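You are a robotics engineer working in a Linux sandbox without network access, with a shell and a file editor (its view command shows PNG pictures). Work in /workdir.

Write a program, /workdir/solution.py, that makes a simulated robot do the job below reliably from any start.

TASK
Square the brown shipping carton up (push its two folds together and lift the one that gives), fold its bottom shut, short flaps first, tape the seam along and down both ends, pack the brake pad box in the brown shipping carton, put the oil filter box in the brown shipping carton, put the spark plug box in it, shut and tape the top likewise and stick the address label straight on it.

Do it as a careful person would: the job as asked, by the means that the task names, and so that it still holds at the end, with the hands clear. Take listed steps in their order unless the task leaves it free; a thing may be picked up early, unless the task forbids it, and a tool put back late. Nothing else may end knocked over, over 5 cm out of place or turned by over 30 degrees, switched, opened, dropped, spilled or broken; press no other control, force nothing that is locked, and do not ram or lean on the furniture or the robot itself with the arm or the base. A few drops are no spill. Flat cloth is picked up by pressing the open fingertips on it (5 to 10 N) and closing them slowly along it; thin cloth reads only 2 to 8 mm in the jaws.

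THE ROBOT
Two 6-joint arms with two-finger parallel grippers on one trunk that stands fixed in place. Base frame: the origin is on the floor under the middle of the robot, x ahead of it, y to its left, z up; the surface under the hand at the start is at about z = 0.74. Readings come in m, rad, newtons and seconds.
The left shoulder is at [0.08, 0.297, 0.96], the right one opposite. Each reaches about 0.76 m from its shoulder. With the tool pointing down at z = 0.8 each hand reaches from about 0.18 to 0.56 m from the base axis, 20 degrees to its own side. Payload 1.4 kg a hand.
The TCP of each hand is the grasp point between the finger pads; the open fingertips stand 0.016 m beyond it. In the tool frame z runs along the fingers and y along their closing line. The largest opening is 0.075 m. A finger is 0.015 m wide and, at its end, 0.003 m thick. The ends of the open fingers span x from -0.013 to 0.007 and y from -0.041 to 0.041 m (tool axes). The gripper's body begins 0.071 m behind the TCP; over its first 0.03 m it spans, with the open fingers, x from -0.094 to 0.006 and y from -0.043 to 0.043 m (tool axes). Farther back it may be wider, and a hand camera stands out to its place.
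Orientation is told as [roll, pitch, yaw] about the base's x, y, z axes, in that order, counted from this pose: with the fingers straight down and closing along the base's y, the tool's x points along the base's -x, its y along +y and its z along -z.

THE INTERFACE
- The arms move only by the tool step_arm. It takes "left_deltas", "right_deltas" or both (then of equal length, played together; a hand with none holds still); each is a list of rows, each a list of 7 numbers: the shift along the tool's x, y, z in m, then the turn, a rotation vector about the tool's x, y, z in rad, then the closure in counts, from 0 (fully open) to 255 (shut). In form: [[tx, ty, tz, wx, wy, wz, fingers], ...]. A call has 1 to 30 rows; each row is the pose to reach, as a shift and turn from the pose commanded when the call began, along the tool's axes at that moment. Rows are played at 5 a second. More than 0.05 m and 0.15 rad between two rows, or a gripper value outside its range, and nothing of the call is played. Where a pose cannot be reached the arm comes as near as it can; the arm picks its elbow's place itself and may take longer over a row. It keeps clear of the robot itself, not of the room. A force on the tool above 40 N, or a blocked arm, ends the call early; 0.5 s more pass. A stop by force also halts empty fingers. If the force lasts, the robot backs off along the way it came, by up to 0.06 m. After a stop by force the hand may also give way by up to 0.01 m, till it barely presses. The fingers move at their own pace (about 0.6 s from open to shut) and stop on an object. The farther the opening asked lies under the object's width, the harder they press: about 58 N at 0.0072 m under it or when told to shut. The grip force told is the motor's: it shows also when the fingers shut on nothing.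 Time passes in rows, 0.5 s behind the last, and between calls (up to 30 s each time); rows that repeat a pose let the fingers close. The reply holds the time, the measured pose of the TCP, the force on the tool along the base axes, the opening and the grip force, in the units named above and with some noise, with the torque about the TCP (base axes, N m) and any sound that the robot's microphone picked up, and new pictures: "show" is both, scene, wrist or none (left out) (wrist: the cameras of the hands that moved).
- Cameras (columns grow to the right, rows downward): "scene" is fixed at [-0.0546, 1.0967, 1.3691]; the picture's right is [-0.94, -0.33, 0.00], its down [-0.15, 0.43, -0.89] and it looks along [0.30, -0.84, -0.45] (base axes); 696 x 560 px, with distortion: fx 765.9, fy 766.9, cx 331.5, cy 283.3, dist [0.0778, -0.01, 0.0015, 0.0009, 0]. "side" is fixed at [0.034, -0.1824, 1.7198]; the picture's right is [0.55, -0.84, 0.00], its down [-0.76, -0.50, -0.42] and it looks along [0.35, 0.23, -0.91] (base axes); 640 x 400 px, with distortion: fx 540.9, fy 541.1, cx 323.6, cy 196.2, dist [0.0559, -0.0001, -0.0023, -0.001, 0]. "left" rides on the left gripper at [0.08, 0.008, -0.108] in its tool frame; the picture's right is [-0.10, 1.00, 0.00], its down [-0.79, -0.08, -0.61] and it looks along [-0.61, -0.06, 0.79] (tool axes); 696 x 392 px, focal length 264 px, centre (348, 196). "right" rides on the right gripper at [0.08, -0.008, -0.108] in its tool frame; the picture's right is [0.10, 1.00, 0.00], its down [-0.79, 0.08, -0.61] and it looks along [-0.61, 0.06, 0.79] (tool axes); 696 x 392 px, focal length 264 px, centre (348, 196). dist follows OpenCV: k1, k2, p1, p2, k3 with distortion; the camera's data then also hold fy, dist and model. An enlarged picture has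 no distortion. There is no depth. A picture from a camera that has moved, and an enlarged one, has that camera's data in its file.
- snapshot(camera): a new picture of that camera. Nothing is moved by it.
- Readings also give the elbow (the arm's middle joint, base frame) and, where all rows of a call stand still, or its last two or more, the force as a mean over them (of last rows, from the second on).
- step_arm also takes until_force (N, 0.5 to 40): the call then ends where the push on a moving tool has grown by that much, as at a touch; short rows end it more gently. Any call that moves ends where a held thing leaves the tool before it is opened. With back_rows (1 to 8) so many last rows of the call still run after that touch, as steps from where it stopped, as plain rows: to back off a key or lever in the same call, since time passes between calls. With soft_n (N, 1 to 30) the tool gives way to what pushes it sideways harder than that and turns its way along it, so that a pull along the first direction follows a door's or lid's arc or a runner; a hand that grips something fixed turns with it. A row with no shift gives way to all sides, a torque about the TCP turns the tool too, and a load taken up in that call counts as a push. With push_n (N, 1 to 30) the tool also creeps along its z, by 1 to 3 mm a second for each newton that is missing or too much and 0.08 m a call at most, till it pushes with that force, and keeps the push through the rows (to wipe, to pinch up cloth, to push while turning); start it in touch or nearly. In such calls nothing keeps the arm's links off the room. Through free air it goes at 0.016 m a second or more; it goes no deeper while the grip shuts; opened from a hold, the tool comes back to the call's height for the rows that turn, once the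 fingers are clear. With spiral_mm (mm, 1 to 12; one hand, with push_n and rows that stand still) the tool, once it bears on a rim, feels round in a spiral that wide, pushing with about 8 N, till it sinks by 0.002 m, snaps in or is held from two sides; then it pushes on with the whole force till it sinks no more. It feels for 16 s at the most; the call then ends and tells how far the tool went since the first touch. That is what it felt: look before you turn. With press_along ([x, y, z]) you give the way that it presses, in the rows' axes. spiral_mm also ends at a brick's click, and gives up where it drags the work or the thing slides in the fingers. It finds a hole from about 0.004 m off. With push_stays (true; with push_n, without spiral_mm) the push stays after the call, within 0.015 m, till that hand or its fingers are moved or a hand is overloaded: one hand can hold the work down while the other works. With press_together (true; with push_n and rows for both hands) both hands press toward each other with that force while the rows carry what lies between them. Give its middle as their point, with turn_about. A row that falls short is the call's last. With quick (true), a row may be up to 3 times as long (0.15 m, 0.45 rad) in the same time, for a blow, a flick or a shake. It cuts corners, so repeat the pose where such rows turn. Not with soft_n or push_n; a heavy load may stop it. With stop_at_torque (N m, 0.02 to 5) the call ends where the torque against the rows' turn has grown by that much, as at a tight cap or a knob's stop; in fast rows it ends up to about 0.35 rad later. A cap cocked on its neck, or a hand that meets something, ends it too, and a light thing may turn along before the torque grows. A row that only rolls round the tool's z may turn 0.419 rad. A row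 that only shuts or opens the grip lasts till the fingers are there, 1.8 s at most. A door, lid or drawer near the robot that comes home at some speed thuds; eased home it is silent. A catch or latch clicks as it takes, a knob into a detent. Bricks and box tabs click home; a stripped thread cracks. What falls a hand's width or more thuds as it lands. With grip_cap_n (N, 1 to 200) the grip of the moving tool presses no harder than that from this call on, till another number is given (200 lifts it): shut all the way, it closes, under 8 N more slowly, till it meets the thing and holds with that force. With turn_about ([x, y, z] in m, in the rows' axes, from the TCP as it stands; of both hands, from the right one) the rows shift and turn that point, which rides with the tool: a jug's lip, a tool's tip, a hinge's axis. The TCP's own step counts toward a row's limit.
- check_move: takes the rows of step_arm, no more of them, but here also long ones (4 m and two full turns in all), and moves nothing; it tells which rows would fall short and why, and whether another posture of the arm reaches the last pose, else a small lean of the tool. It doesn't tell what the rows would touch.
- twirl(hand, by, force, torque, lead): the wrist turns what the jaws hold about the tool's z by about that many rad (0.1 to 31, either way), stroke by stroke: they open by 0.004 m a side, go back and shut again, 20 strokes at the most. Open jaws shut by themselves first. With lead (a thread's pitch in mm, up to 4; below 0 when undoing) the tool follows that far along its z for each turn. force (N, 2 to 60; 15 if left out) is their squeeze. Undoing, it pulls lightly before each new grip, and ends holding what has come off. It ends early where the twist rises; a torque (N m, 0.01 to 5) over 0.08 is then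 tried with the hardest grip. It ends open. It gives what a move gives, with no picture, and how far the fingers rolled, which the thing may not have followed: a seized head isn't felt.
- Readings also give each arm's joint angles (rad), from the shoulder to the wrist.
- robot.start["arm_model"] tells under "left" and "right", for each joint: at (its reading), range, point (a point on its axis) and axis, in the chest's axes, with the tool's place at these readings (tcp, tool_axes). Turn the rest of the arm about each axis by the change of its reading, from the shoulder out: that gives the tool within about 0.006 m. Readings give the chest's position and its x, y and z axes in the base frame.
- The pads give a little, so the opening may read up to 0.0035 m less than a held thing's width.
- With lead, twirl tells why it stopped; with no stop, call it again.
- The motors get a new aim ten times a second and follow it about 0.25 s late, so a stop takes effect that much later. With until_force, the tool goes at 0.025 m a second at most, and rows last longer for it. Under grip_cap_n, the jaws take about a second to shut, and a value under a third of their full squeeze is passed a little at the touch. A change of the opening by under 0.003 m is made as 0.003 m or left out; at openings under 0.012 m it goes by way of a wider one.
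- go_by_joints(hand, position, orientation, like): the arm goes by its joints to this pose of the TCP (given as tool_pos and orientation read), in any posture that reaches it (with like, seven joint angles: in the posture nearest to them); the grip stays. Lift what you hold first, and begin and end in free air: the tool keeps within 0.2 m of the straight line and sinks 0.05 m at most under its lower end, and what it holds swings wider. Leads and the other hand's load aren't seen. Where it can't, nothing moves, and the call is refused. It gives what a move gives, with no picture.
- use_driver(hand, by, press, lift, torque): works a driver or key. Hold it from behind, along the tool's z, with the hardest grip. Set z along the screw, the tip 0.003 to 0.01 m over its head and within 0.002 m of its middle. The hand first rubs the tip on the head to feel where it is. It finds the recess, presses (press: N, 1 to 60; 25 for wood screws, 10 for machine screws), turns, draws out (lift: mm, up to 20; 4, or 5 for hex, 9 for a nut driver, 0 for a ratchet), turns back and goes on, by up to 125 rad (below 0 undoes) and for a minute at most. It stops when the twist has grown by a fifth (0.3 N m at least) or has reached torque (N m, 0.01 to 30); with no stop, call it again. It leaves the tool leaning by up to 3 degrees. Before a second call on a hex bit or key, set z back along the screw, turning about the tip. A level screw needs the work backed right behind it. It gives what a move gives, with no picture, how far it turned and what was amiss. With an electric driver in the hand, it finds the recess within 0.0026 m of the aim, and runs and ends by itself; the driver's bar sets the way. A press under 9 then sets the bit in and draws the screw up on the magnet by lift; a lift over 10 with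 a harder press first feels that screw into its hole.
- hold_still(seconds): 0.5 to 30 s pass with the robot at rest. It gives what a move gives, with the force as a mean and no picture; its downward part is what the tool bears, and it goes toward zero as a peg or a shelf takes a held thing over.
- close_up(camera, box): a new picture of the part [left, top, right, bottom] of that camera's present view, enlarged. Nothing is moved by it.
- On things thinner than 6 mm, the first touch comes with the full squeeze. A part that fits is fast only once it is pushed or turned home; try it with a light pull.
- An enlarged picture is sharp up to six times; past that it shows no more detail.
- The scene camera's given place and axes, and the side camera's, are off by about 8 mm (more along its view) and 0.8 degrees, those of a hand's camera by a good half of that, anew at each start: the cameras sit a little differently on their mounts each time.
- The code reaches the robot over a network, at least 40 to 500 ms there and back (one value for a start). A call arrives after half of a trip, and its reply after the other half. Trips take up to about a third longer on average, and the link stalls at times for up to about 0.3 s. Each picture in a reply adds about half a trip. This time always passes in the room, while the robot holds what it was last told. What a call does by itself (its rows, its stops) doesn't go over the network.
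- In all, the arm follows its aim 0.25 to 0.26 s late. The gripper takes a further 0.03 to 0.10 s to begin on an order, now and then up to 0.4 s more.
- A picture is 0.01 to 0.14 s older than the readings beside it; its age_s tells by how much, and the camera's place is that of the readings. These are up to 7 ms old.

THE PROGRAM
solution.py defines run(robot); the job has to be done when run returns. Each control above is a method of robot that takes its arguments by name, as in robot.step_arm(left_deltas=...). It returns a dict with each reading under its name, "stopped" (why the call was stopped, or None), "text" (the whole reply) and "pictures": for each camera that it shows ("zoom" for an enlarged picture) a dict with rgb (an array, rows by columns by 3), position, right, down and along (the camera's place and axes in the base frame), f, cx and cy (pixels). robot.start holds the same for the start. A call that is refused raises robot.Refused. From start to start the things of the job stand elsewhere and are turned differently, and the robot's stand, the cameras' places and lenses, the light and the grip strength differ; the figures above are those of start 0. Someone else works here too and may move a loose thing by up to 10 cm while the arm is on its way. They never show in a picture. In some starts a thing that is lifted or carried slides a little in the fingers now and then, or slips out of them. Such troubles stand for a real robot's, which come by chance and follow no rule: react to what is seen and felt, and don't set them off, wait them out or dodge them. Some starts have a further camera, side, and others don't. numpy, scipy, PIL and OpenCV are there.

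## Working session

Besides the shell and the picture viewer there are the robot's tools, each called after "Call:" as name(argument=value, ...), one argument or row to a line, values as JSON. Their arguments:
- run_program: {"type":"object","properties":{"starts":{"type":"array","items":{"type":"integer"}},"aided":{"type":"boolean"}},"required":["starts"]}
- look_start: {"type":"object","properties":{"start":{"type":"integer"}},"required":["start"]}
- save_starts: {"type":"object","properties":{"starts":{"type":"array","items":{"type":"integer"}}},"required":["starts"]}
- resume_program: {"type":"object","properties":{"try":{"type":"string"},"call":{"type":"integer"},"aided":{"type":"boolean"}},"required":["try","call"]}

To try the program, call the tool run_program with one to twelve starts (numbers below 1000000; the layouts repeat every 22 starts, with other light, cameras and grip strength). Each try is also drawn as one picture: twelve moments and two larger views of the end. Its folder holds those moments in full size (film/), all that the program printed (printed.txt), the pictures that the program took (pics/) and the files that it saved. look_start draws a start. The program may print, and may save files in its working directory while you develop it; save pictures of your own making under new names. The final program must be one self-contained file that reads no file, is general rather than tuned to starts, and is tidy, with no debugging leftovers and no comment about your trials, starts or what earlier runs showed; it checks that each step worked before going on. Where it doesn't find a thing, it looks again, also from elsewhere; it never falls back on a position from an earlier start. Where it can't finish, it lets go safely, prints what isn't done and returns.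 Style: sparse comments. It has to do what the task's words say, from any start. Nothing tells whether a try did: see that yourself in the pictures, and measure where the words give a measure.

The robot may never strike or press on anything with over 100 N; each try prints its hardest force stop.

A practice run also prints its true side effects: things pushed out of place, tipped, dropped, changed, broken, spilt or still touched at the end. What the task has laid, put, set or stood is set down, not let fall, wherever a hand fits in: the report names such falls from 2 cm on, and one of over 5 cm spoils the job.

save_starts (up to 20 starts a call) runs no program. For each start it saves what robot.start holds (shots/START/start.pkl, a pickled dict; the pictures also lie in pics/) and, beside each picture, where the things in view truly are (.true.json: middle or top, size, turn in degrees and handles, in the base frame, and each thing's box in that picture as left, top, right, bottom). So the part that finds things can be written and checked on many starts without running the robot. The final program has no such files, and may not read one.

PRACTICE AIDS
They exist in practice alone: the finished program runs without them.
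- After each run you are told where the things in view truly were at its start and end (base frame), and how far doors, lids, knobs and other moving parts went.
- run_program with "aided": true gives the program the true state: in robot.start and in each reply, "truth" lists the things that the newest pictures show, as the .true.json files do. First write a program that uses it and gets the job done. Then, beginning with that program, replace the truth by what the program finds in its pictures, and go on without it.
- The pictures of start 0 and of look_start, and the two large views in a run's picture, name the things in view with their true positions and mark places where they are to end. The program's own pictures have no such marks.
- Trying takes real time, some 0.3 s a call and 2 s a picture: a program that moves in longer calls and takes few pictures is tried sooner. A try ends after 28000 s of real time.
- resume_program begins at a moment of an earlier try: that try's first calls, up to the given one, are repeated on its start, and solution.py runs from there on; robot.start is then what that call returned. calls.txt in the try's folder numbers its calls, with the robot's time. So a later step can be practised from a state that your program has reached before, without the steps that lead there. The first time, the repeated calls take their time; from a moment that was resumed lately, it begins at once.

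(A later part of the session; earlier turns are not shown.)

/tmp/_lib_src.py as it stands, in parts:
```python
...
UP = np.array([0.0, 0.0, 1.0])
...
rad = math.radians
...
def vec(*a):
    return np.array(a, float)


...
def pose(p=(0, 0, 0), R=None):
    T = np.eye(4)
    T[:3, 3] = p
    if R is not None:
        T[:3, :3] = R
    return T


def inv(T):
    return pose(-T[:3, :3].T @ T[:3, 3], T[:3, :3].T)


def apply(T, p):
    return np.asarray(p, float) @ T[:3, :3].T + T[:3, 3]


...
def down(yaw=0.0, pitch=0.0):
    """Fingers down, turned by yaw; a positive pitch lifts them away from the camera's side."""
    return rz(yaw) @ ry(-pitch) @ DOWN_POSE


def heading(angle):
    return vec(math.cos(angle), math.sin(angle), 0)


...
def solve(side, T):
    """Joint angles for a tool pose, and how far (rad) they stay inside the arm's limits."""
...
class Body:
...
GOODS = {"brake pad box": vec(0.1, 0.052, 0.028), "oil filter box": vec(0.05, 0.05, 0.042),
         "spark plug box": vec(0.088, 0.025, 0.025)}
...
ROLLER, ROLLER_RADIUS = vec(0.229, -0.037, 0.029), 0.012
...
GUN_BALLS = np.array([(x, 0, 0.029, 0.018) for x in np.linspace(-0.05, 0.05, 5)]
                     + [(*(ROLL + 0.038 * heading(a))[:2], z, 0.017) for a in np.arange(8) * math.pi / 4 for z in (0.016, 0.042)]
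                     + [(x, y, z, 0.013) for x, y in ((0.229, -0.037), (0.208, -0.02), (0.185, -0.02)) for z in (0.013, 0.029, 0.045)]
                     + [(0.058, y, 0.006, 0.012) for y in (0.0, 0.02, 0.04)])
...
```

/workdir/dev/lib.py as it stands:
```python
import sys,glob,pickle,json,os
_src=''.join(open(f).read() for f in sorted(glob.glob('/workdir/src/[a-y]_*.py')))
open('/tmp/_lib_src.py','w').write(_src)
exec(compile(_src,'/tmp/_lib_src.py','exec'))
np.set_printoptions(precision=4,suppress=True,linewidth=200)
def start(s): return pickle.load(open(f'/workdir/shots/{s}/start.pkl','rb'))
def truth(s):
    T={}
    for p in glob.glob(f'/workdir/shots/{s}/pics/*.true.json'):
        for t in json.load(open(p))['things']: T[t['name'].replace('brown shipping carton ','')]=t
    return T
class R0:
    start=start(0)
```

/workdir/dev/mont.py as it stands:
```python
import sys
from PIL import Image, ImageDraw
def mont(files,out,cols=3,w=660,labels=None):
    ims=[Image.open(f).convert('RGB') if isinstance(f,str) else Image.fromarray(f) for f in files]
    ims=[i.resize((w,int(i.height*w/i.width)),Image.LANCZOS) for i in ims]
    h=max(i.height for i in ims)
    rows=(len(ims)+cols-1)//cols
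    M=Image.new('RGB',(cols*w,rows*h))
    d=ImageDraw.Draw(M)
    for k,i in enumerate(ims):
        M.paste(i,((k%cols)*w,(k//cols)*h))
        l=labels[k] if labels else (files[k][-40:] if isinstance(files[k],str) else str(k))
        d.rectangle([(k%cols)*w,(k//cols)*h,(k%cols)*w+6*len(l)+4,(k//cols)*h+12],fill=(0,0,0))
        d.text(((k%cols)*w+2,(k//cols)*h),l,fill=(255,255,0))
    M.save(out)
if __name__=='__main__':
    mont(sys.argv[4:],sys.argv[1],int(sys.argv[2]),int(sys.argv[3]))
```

View /workdir/tmp/m.png

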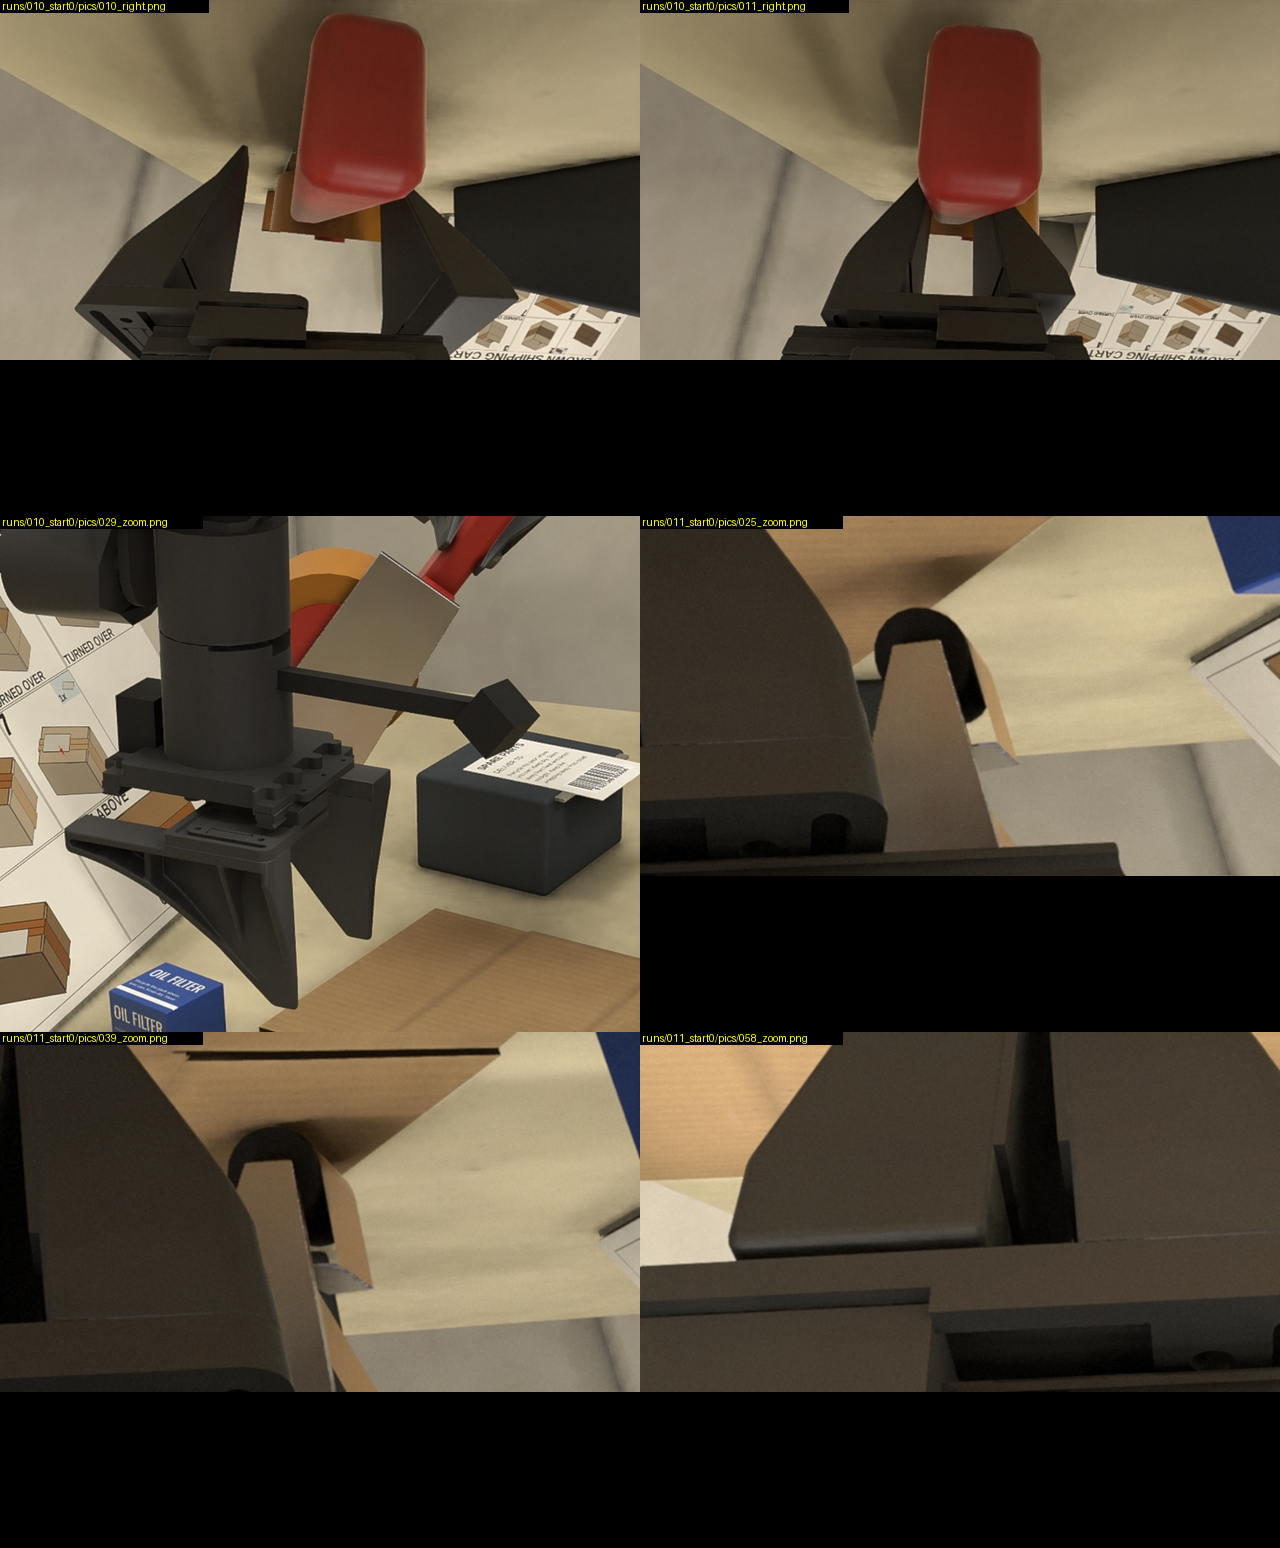

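```bash
cd /workdir; ls runs/003_start1/pics runs/004_start0/pics runs/009_start5/pics | grep png | tr '\n' ' '; cat dev/dv.py; cat dev/e1.py dev/e6.py | head -70
```

```text
000_left.png 000_right.png 000_scene.png 000_side.png 001_zoom.png 002_zoom.png 003_zoom.png 004_zoom.png 005_zoom.png 006_zoom.png 007_zoom.png 008_zoom.png 009_zoom.png 000_left.png 000_right.png 000_scene.png 000_side.png 002_right.png 003_zoom.png 005_right.png 006_zoom.png 009_right.png 010_zoom.png 012_right.png 013_zoom.png 016_right.png 017_zoom.png 018_scene.png 019_zoom.png 020_scene.png 021_zoom.png 022_side.png 023_zoom.png 024_side.png 025_zoom.png 000_left.png 000_right.png 000_scene.png 000_side.png 002_scene.png 003_side.png import json,os,pickle,sys,glob
sys.path.insert(0,'/workdir/dev')
from kin import *
from PIL import Image
from mont import mont
np.set_printoptions(precision=4,suppress=True,linewidth=200)
def start(s): return pickle.load(open(f'/workdir/shots/{s}/start.pkl','rb'))
def truth(s):
    T={}
    for p in glob.glob(f'/workdir/shots/{s}/pics/*.true.json'):
        for t in json.load(open(p))['things']: T[t['name'].replace('brown shipping carton ','')]=t
    return T
def load(path):
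    d=json.load(open(path[:-4]+'.json'))
    d={k:(np.array(v) if isinstance(v,list) else v) for k,v in d.items()}
    d['rgb']=np.array(Image.open(path).convert('RGB'));return d
def proj(p,X):
    d=np.asarray(X,float)-p['position'];z=d@p['along'];x=d@p['right']/z;y=d@p['down']/z
    if 'dist' in p:
        k1,k2,p1,p2,k3=p['dist'];r=x*x+y*y;f=1+k1*r+k2*r*r+k3*r**3
        x,y=x*f+2*p1*x*y+p2*(r+2*x*x),y*f+p1*(r+2*y*y)+2*p2*x*y
    return np.stack([p['cx']+p['f']*x,p['cy']+p.get('fy',p['f'])*y],-1),z
def ortho(p,z=0.74,x=(0.1,1.0),y=(-0.85,0.75),res=0.002):
    X,Y=np.meshgrid(np.arange(x[1],x[0],-res),np.arange(y[1],y[0],-res),indexing='ij')
    uv,d=proj(p,np.stack([X,Y,np.full_like(X,z)],-1));uv[d<0.02]=-5
    return cv2.remap(p['rgb'],uv[...,0].astype('f4'),uv[...,1].astype('f4'),cv2.INTER_LINEAR)
def flat_frame(T):
    if 'brown shipping carton' in T:
        t=T['brown shipping carton'];return pose((*t['centre'][:2],0.74),rz(rad(t['yaw']+90)))
    t=T['back wall'];c=vec(*t['centre']);d=c-t['pivot'];R=rz(math.atan2(d[1],d[0])-math.pi/2)
    return pose((*(c-R@vec(0,-0.149,0))[:2],0.74),R)
def run(robot):
    b=Bot(robot)
    g=b.truth['red tape gun']; c=vec(*g['centre'])
    r=b.jump('right',pose(c+vec(-0.03,0,0.17),down(0,rad(25))))
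    print(r['text']); print(b.err('right'),LOG[-1]['real'])
    def zoom(cam,pt,size):
        p=b.call('snapshot',camera=cam)['pictures'][cam]
        d=pt-p['position'];z=d@p['along'];u=p['cx']+p['f']*(d@p['right'])/z;v=p['cy']+p['f']*(d@p['down'])/z
        w=size*p['f']/z
        h=w*p['rgb'].shape[0]/p['rgb'].shape[1]
        print(u,v,w)
        try: b.call('close_up',camera=cam,box=[int(max(0,u-w)),int(max(0,v-h)),int(min(p['rgb'].shape[1],u+w)),int(min(p['rgb'].shape[0],v+h))])
        except robot.Refused as e: print(e)
    tip=c+vec(0.11,0,0)
    zoom('right',c,0.25)
    for (d,yaw,pitch) in [((0.13,0,0.15),0,0),((0.12,0.08,0.13),-60,10),((0.12,-0.09,0.10),60,20),((0.14,-0.12,0.06),90,25)]:
        T=pose(c+vec(*d),down(rad(yaw),rad(pitch)))
        print(solve('right',T))
        r=b.move(right=T)
        print(r['text'] if yaw==0 else r['stopped']); print(b.err('right'),LOG[-1]['real'],r['clock'])
        zoom('right',tip,0.12)
    for cam in ['scene','side']:
        zoom(cam,tip,0.1)
        zoom(cam,b.pose['left'][:3,3]+vec(0,0,0.1),0.2)
    b.save()
def run(robot):
  b=Bot(robot)
  try:
    g=b.truth['red tape gun'];G=pose((*g['handles'][0][:2],TABLE),rz(rad(g['yaw'])))
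    H=pose((0.025,0,0.026),down(0,rad(40)))
    b.jump('left',pose((0.3,0.3,0.95),down(0,0)))
    T=G@H
    b.jump('right',shifted(T,vec(-0.02,0,0.1)))
    b.move(right=shifted(T,vec(-0.01,0,0.04)));b.settle('right');print(b.err('right'))
    b.move(right=T,speed=0.04);b.settle('right');print(b.err('right'))
    b.call('snapshot',camera='right')
    b.move(grip={'right':255},hold=5,show='wrist');print('shut',b.err('right'),b.last['right_gripper_force'])
    b.right.trim[:]=0
    b.move(right=shifted(T,vec(0,0,0.15)),speed=0.05,hold=3,show='wrist');print('lift',b.err('right'))
    b.state('lifted',also=['red tape gun'])
    s=-vec(math.cos(rad(15)),math.sin(rad(15)),0)
    P=vec(0.44,-0.03,0.765)
    A=gunpose(P+vec(0,0,0.1),s,rad(35))@H
    q0=b.right.aim_q;q1=solve('right',A)[0];print(q0,q1)
    mid=shifted(b.right.aim,vec(0,0.1,0.1));q0=solve('right',mid)[0]
    b.move(right=mid,hold=3);print('mid',b.err('right'))
    for k in range(1,5):
        b.move(right=links('right',q0+(q1-q0)*k/4)[-1],hold=3,speed=0.1,spin=0.4);print('turn',b.err('right'))
    b.settle('right');print('settled',b.err('right'),np.degrees(b.right.trim))
    b.state('ready',also=['red tape gun'])
    print('expect',apply(b.right.pose@inv(H),[[0.094,0.0175,0.029],[0,0,0.029]]))
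    b.call('snapshot',camera='right')
    b.zoom('scene',P+vec(0,0,0.1),0.2)
  finally: b.save()
```

```bash
cd /workdir; python3 dev/mont.py tmp/m.png 2 640 runs/004_start0/pics/003_zoom.png runs/004_start0/pics/006_zoom.png runs/004_start0/pics/010_zoom.png runs/004_start0/pics/013_zoom.png; python3 dev/mont.py tmp/m2.png 3 440 runs/003_start1/pics/00[1-9]_zoom.png
```

```text
(no output)
```

View /workdir/tmp/m.png

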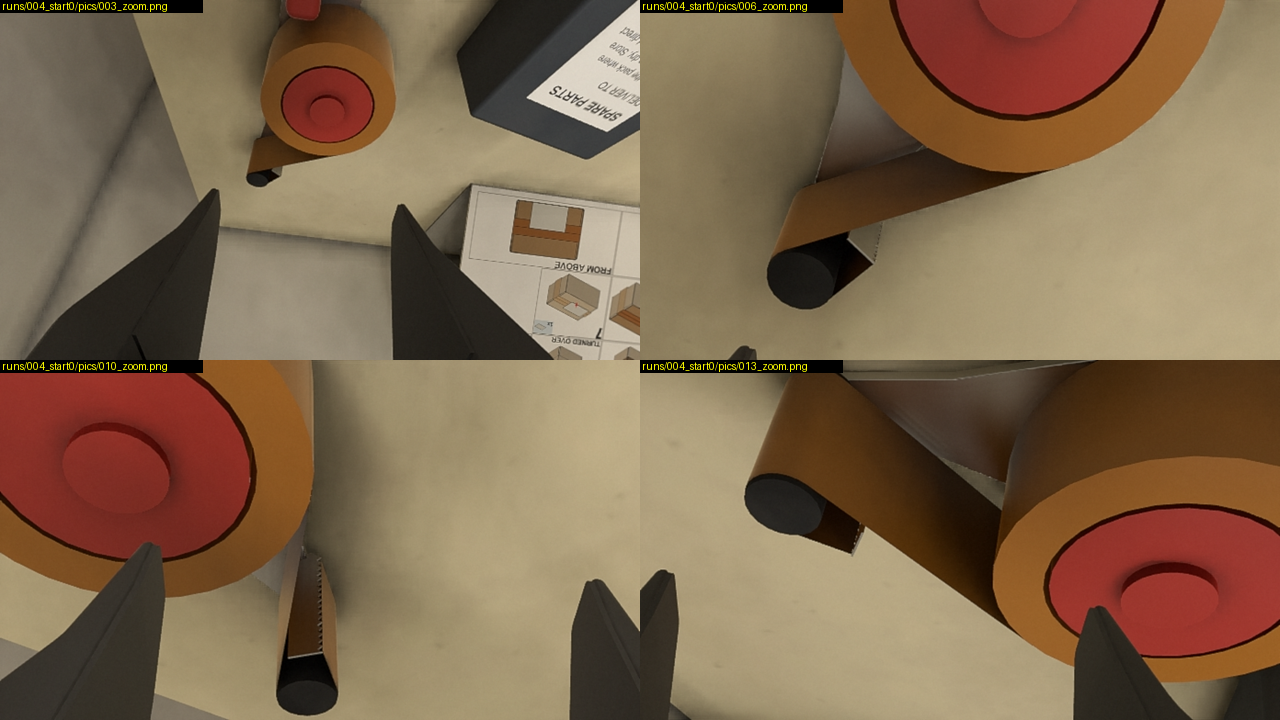

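View /workdir/tmp/m2.png

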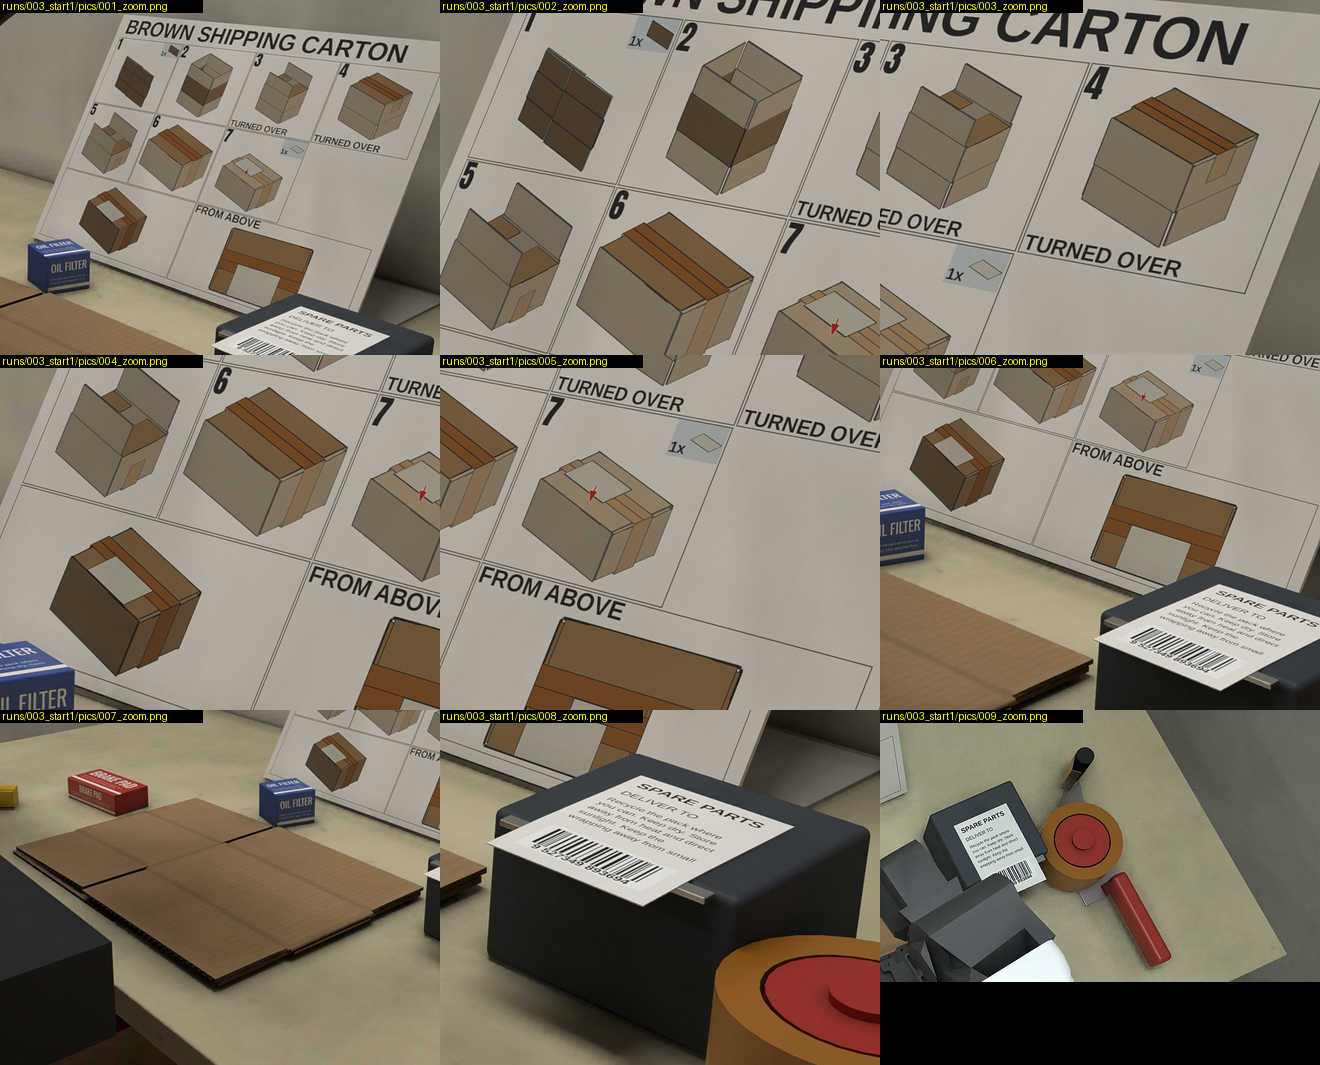

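```bash
cd /workdir; cat > dev/f5.py <<'E'
from lib import *
def gunpose(roller,s,phi):
    gx=-UP*math.cos(phi)-s*math.sin(phi); gz=np.cross(UP,s); R=np.column_stack([gx,np.cross(gz,gx),gz])
    return pose(roller-R@ROLLER,R)
PATH=[(-0.14,-0.05,0),(-0.121,0.012,5),(0,0.012,15),(0.109,0.012,42),(0.125,-0.055,42),(0.125,-0.055,15)]
b=Body(R0)
b.boxes.pop('table')
for x in (0.38,0.44,0.50):
  for y in (-0.06,0,0.06):
    row=[]
    for a in range(100,181,10):
        s=heading(rad(a));best=(-9,)
        for p in (0,15,30,45):
          for gx in (0.0,):
            H=pose((gx,0,0.026),down(math.pi,-rad(p)))
            b.right.carried=np.c_[apply(inv(H),GUN_BALLS[:,:3]),GUN_BALLS[:,3]]
            P=[gunpose(vec(x,y,top+h)+u*s,s,rad(phi))@H for top in (0.921,0.849) for u,h,phi in PATH]
            sol=[solve('right',T) for T in P]
            sl=min(v for _,v in sol)
            room=b.room('right',alone=True,width=0.022)(np.array([q for q,_ in sol])).min()
            best=max(best,(min(sl/0.35,room/0.04),p,sl,room))
        row.append(f'{a}:p{best[1]} {best[2]:.2f}/{best[3]:.2f}')
    print(x,y,' | '.join(row))
E
cd dev; python3 f5.py
```

```text
0.38 -0.06 100:p0 0.26/0.04 | 110:p0 0.36/0.03 | 120:p0 0.49/0.02 | 130:p30 0.49/0.00 | 140:p45 0.07/-0.01 | 150:p0 0.28/-0.01 | 160:p0 0.09/0.00 | 170:p15 0.15/-0.01 | 180:p15 -0.14/0.02
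0.38 0 100:p0 0.29/0.02 | 110:p0 0.40/0.02 | 120:p0 0.52/0.01 | 130:p0 0.56/0.00 | 140:p0 0.47/-0.01 | 150:p0 0.39/-0.01 | 160:p0 0.30/-0.01 | 170:p0 0.11/-0.00 | 180:p15 -0.09/-0.01
0.38 0.06 100:p0 -0.37/0.01 | 110:p0 0.13/-0.01 | 120:p0 0.56/-0.00 | 130:p0 0.66/-0.00 | 140:p0 0.57/-0.01 | 150:p0 0.47/-0.01 | 160:p0 0.40/-0.01 | 170:p0 0.33/-0.00 | 180:p0 0.15/0.00
0.44 -0.06 100:p0 0.44/0.06 | 110:p0 0.57/0.06 | 120:p0 0.57/0.05 | 130:p0 0.47/0.05 | 140:p0 0.40/0.04 | 150:p0 0.31/0.04 | 160:p15 0.27/0.04 | 170:p0 -0.01/-0.01 | 180:p0 -0.06/-0.02
0.44 0 100:p0 0.11/0.06 | 110:p0 0.57/0.04 | 120:p0 0.66/0.04 | 130:p0 0.58/0.04 | 140:p0 0.47/0.04 | 150:p0 0.40/0.04 | 160:p0 0.33/0.05 | 170:p0 0.16/0.03 | 180:p0 0.03/-0.00
0.44 0.06 100:p0 -0.52/0.06 | 110:p0 0.01/0.04 | 120:p0 0.56/0.02 | 130:p0 0.71/0.03 | 140:p0 0.58/0.03 | 150:p0 0.48/0.03 | 160:p0 0.40/0.04 | 170:p0 0.27/0.05 | 180:p0 -0.16/0.05
0.5 -0.06 100:p0 0.48/0.09 | 110:p0 0.67/0.08 | 120:p15 0.69/0.07 | 130:p15 0.80/0.07 | 140:p15 0.47/0.07 | 150:p0 0.37/0.08 | 160:p0 0.22/0.04 | 170:p0 -0.13/0.01 | 180:p0 -0.51/0.01
0.5 0 100:p0 -0.12/0.09 | 110:p0 0.44/0.07 | 120:p0 0.72/0.07 | 130:p0 0.61/0.07 | 140:p0 0.50/0.07 | 150:p0 0.42/0.08 | 160:p0 0.21/0.08 | 170:p0 -0.22/0.05 | 180:p0 -0.63/0.03
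0.5 0.06 100:p0 -0.74/0.06 | 110:p0 -0.18/0.07 | 120:p0 0.39/0.05 | 130:p0 0.75/0.06 | 140:p0 0.61/0.06 | 150:p0 0.50/0.07 | 160:p0 0.08/0.09 | 170:p0 -0.38/0.09 | 180:p0 -0.81/0.06
```

```bash
cd /workdir/dev; cat g6.py; cat > g7.py <<'E'
from lib import *
for s in range(22):
    T=truth(s); o=f'{s:2d} '
    for k in ('brown shipping carton','label feeder','address label','red tape gun'):
        t=T.get(k); o+=f"{k[:5]}:"+(f"{t['centre'][0]:.2f},{t['centre'][1]:+.2f},{t['yaw']:+4.0f} " if t else '      -         ')
    for k,t in T.items():
        if 'leaflet' in k or 'sheet' in k or 'instr' in k: o+=f"leaf:{t['centre'][0]:.2f},{t['centre'][1]:+.2f},{t['yaw']:+4.0f} "
    for k in GOODS:
        t=T.get(k); o+=f"{k[:3]}:"+(f"{t['centre'][0]:.2f},{t['centre'][1]:+.2f} " if t else '    -      ')
    print(o, 'side' in start(s)['pictures'])
print([k for k in truth(0)])
E
python3 g7.py; python3 g6.py; ls -t /workdir/tmp /tmp/*.png
```

```text
from dv import *
ims=[]
for s in range(22):
    d=start(s);best=None
    for c in ('scene','side'):
        p=d['pictures'].get(c)
        if p is not None and (best is None or p['along'][2]<best['along'][2]): best=p
    im=ortho(best,x=(0.1,0.85),y=(-0.65,0.6),res=0.003);T=truth(s)
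    def px(P): return np.round(np.stack([(0.6-P[:,1])/0.003,(0.85-P[:,0])/0.003],-1)).astype(np.int32)
    for k,t in T.items():
        if k in('brake pad box','oil filter box','spark plug box','label feeder','red tape gun'):
            F=pose(t['centre'],rz(rad(t['yaw'])));a,b=t['size'][0]/2,t['size'][1]/2
            cv2.polylines(im,[px(apply(F,[[a,b,0],[a,-b,0],[-a,-b,0],[-a,b,0]]))],True,(0,255,0))
    F=flat_frame(T)
    cv2.polylines(im,[px(apply(F,[[.127,.105,0],[.127,-.255,0],[-.127,-.255,0],[-.127,.105,0]]))],True,(255,0,255))
    for x in (0.155,0.4,0.55): cv2.polylines(im,[px(vec([x,-.65],[x,.6]))],False,(0,255,255))
    cv2.polylines(im,[px(vec([.1,0],[.85,0]))],False,(0,255,255))
    cv2.putText(im,str(s),(5,245),0,0.8,(255,255,0),2)
    ims.append(im)
mont(ims,'tmp/a.png',4,417)
 0 brown:0.35,+0.12,-102 label:0.40,-0.29,-101 addre:0.37,-0.28,-101 red t:0.43,-0.47,  +1 bra:0.38,+0.29 oil:0.51,+0.06 spa:0.31,+0.41  True
 1 brown:0.41,-0.11, -88 label:      -         addre:0.51,-0.46, -88 red t:      -         bra:0.44,+0.07 oil:0.58,-0.12 spa:0.31,+0.15  True
 2 brown:0.50,+0.04, -92 label:      -         addre:0.58,-0.31, -92 red t:      -         bra:0.48,+0.27 oil:0.68,+0.18 spa:0.40,+0.40  True
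 3 brown:0.42,-0.06, -97 label:0.50,-0.43, -97 addre:0.47,-0.43, -97 red t:      -         leaf:0.75,-0.20, -97 bra:0.50,+0.21 oil:0.52,+0.07 spa:0.40,+0.26  True
 4 brown:0.48,+0.12,-101 label:0.45,-0.25, -82 addre:0.42,-0.25, -82 red t:      -         bra:0.38,+0.45 oil:0.46,+0.33 spa:0.31,+0.23  True
 5 brown:0.38,+0.04, -83 label:0.53,-0.32, -98 addre:0.51,-0.32, -98 red t:      -         leaf:0.65,-0.01, -87 bra:0.41,+0.22 oil:0.61,+0.29 spa:0.27,+0.34  True
 6 brown:0.49,-0.07, -60 label:0.72,-0.32, -84 addre:0.69,-0.32, -84 red t:      -         bra:0.54,+0.13 oil:0.56,+0.27 spa:0.42,+0.19  True
 7 brown:0.40,+0.04, -96 label:0.51,-0.37, -84 addre:0.49,-0.37, -84 red t:      -         bra:0.58,+0.14 oil:0.46,+0.21 spa:0.58,+0.30  True
 8 brown:0.31,+0.01, -76 label:0.48,-0.35, -79 addre:0.46,-0.35, -79 red t:      -         bra:0.49,+0.17 oil:0.34,+0.38 spa:0.31,+0.24  True
 9 brown:0.38,-0.03, -92 label:0.53,-0.39, -91 addre:0.50,-0.39, -91 red t:0.45,-0.53,  +1 bra:0.38,+0.16 oil:0.54,+0.10 spa:0.50,+0.32  True
10 brown:      -         label:      -         addre:0.47,-0.42,-108 red t:      -         bra:0.48,+0.19 oil:0.30,+0.14 spa:0.39,+0.14  True
11 brown:0.52,-0.08, -90 label:      -         addre:0.64,-0.43, -94 red t:      -         bra:0.49,+0.12 oil:0.70,+0.17 spa:0.57,+0.16  True
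12 brown:0.43,+0.04, -68 label:      -         addre:0.57,-0.32,-106 red t:      -         bra:0.47,+0.24 oil:0.66,+0.14 spa:0.47,+0.37  True
13 brown:0.36,-0.00, -79 label:      -         addre:0.42,-0.41, -84 red t:      -         bra:0.61,+0.14 oil:0.46,+0.18 spa:0.38,+0.28  True
14 brown:0.30,-0.04, -87 label:0.41,-0.37,-107 addre:0.39,-0.36,-107 red t:      -         leaf:0.66,-0.21, -94 bra:0.30,+0.16 oil:0.45,+0.18 spa:0.32,+0.32  True
15 brown:0.42,+0.01, -93 label:0.52,-0.35, -93 addre:0.50,-0.35, -93 red t:      -         bra:0.61,+0.12 oil:0.40,+0.33 spa:0.33,+0.18  True
16 brown:0.42,+0.03, -76 label:0.53,-0.28, -91 addre:0.51,-0.28, -91 red t:      -         bra:0.39,+0.23 oil:0.64,-0.09 spa:0.59,+0.15  True
17 brown:0.45,-0.07, -75 label:      -         addre:0.58,-0.37, -78 red t:      -         bra:0.67,-0.07 oil:0.52,+0.23 spa:0.64,+0.07  True
18 brown:0.44,-0.03, -51 label:0.64,-0.30, -77 addre:0.61,-0.30, -77 red t:      -         bra:0.41,+0.23 oil:0.55,+0.24 spa:0.40,+0.38  True
19 brown:0.50,-0.12, -70 label:      -         addre:0.57,-0.44,-114 red t:      -         bra:0.48,+0.07 oil:0.69,+0.12 spa:0.53,+0.15  True
20 brown:0.48,-0.10, -83 label:      -         addre:0.56,-0.41, -81 red t:      -         bra:0.48,+0.14 oil:0.63,+0.07 spa:0.36,+0.11  True
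21 brown:0.35,+0.01, -87 label:0.49,-0.33, -87 addre:0.46,-0.33, -87 red t:      -         leaf:0.70,-0.06, -87 bra:0.35,+0.22 oil:0.39,+0.36 spa:0.24,+0.33  True
['brown shipping carton', 'brake pad box', 'inside', 'oil filter box', 'spark plug box', 'address label', 'label feeder', 'left bottom flap', 'red tape gun', 'left wall', 'front bottom flap', 'left top flap', 'front top flap', 'back bottom flap', 'back wall', 'right top flap']
/tmp/m.png

/workdir/tmp:
m2.png
m.png
a.png
b.png
```

View /workdir/dev/tmp/a.png

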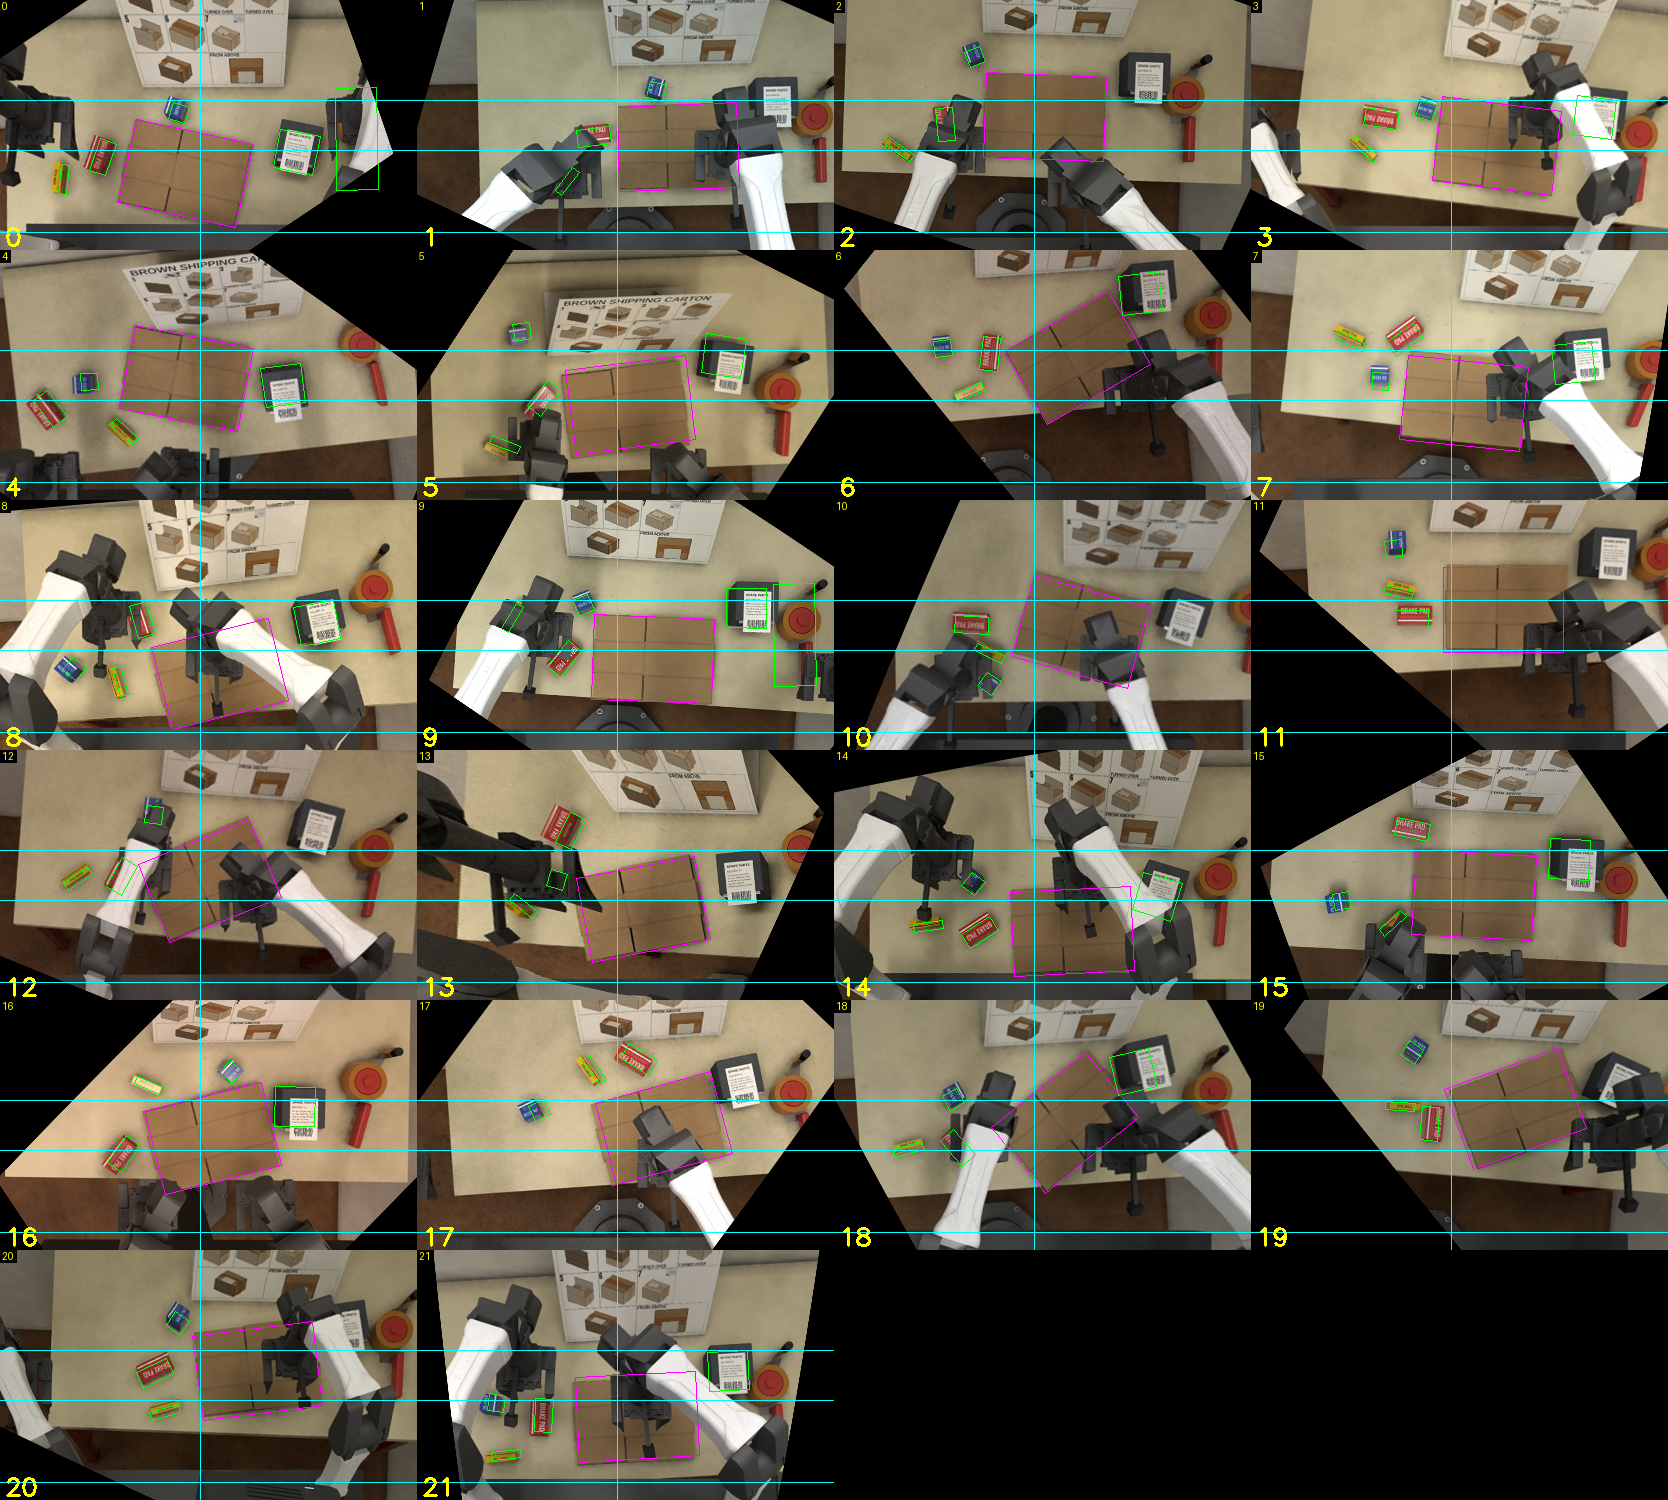

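```bash
cd /workdir; ls -la tmp dev/tmp 2>&1 | head; python3 dev/g6.py; ls -la tmp
```

```text
dev/tmp:
total 2764
drwxr-xr-x 2 agent agent    4096 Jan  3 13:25 .
drwxr-xr-x 3 agent agent    4096 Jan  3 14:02 ..
-rw-r--r-- 1 agent agent 2818271 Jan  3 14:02 a.png

tmp:
total 8392
drwxr-xr-x 2 agent agent    4096 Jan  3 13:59 .
drwxr-xr-x 9 agent agent    4096 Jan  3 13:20 ..
total 8896
drwxr-xr-x 2 agent agent    4096 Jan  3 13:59 .
drwxr-xr-x 9 agent agent    4096 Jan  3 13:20 ..
-rw-r--r-- 1 agent agent 2818271 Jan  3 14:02 a.png
-rw-r--r-- 1 agent agent 3408117 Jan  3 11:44 b.png
-rw-r--r-- 1 agent agent  980296 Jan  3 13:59 m.png
-rw-r--r-- 1 agent agent 1882595 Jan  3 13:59 m2.png
```

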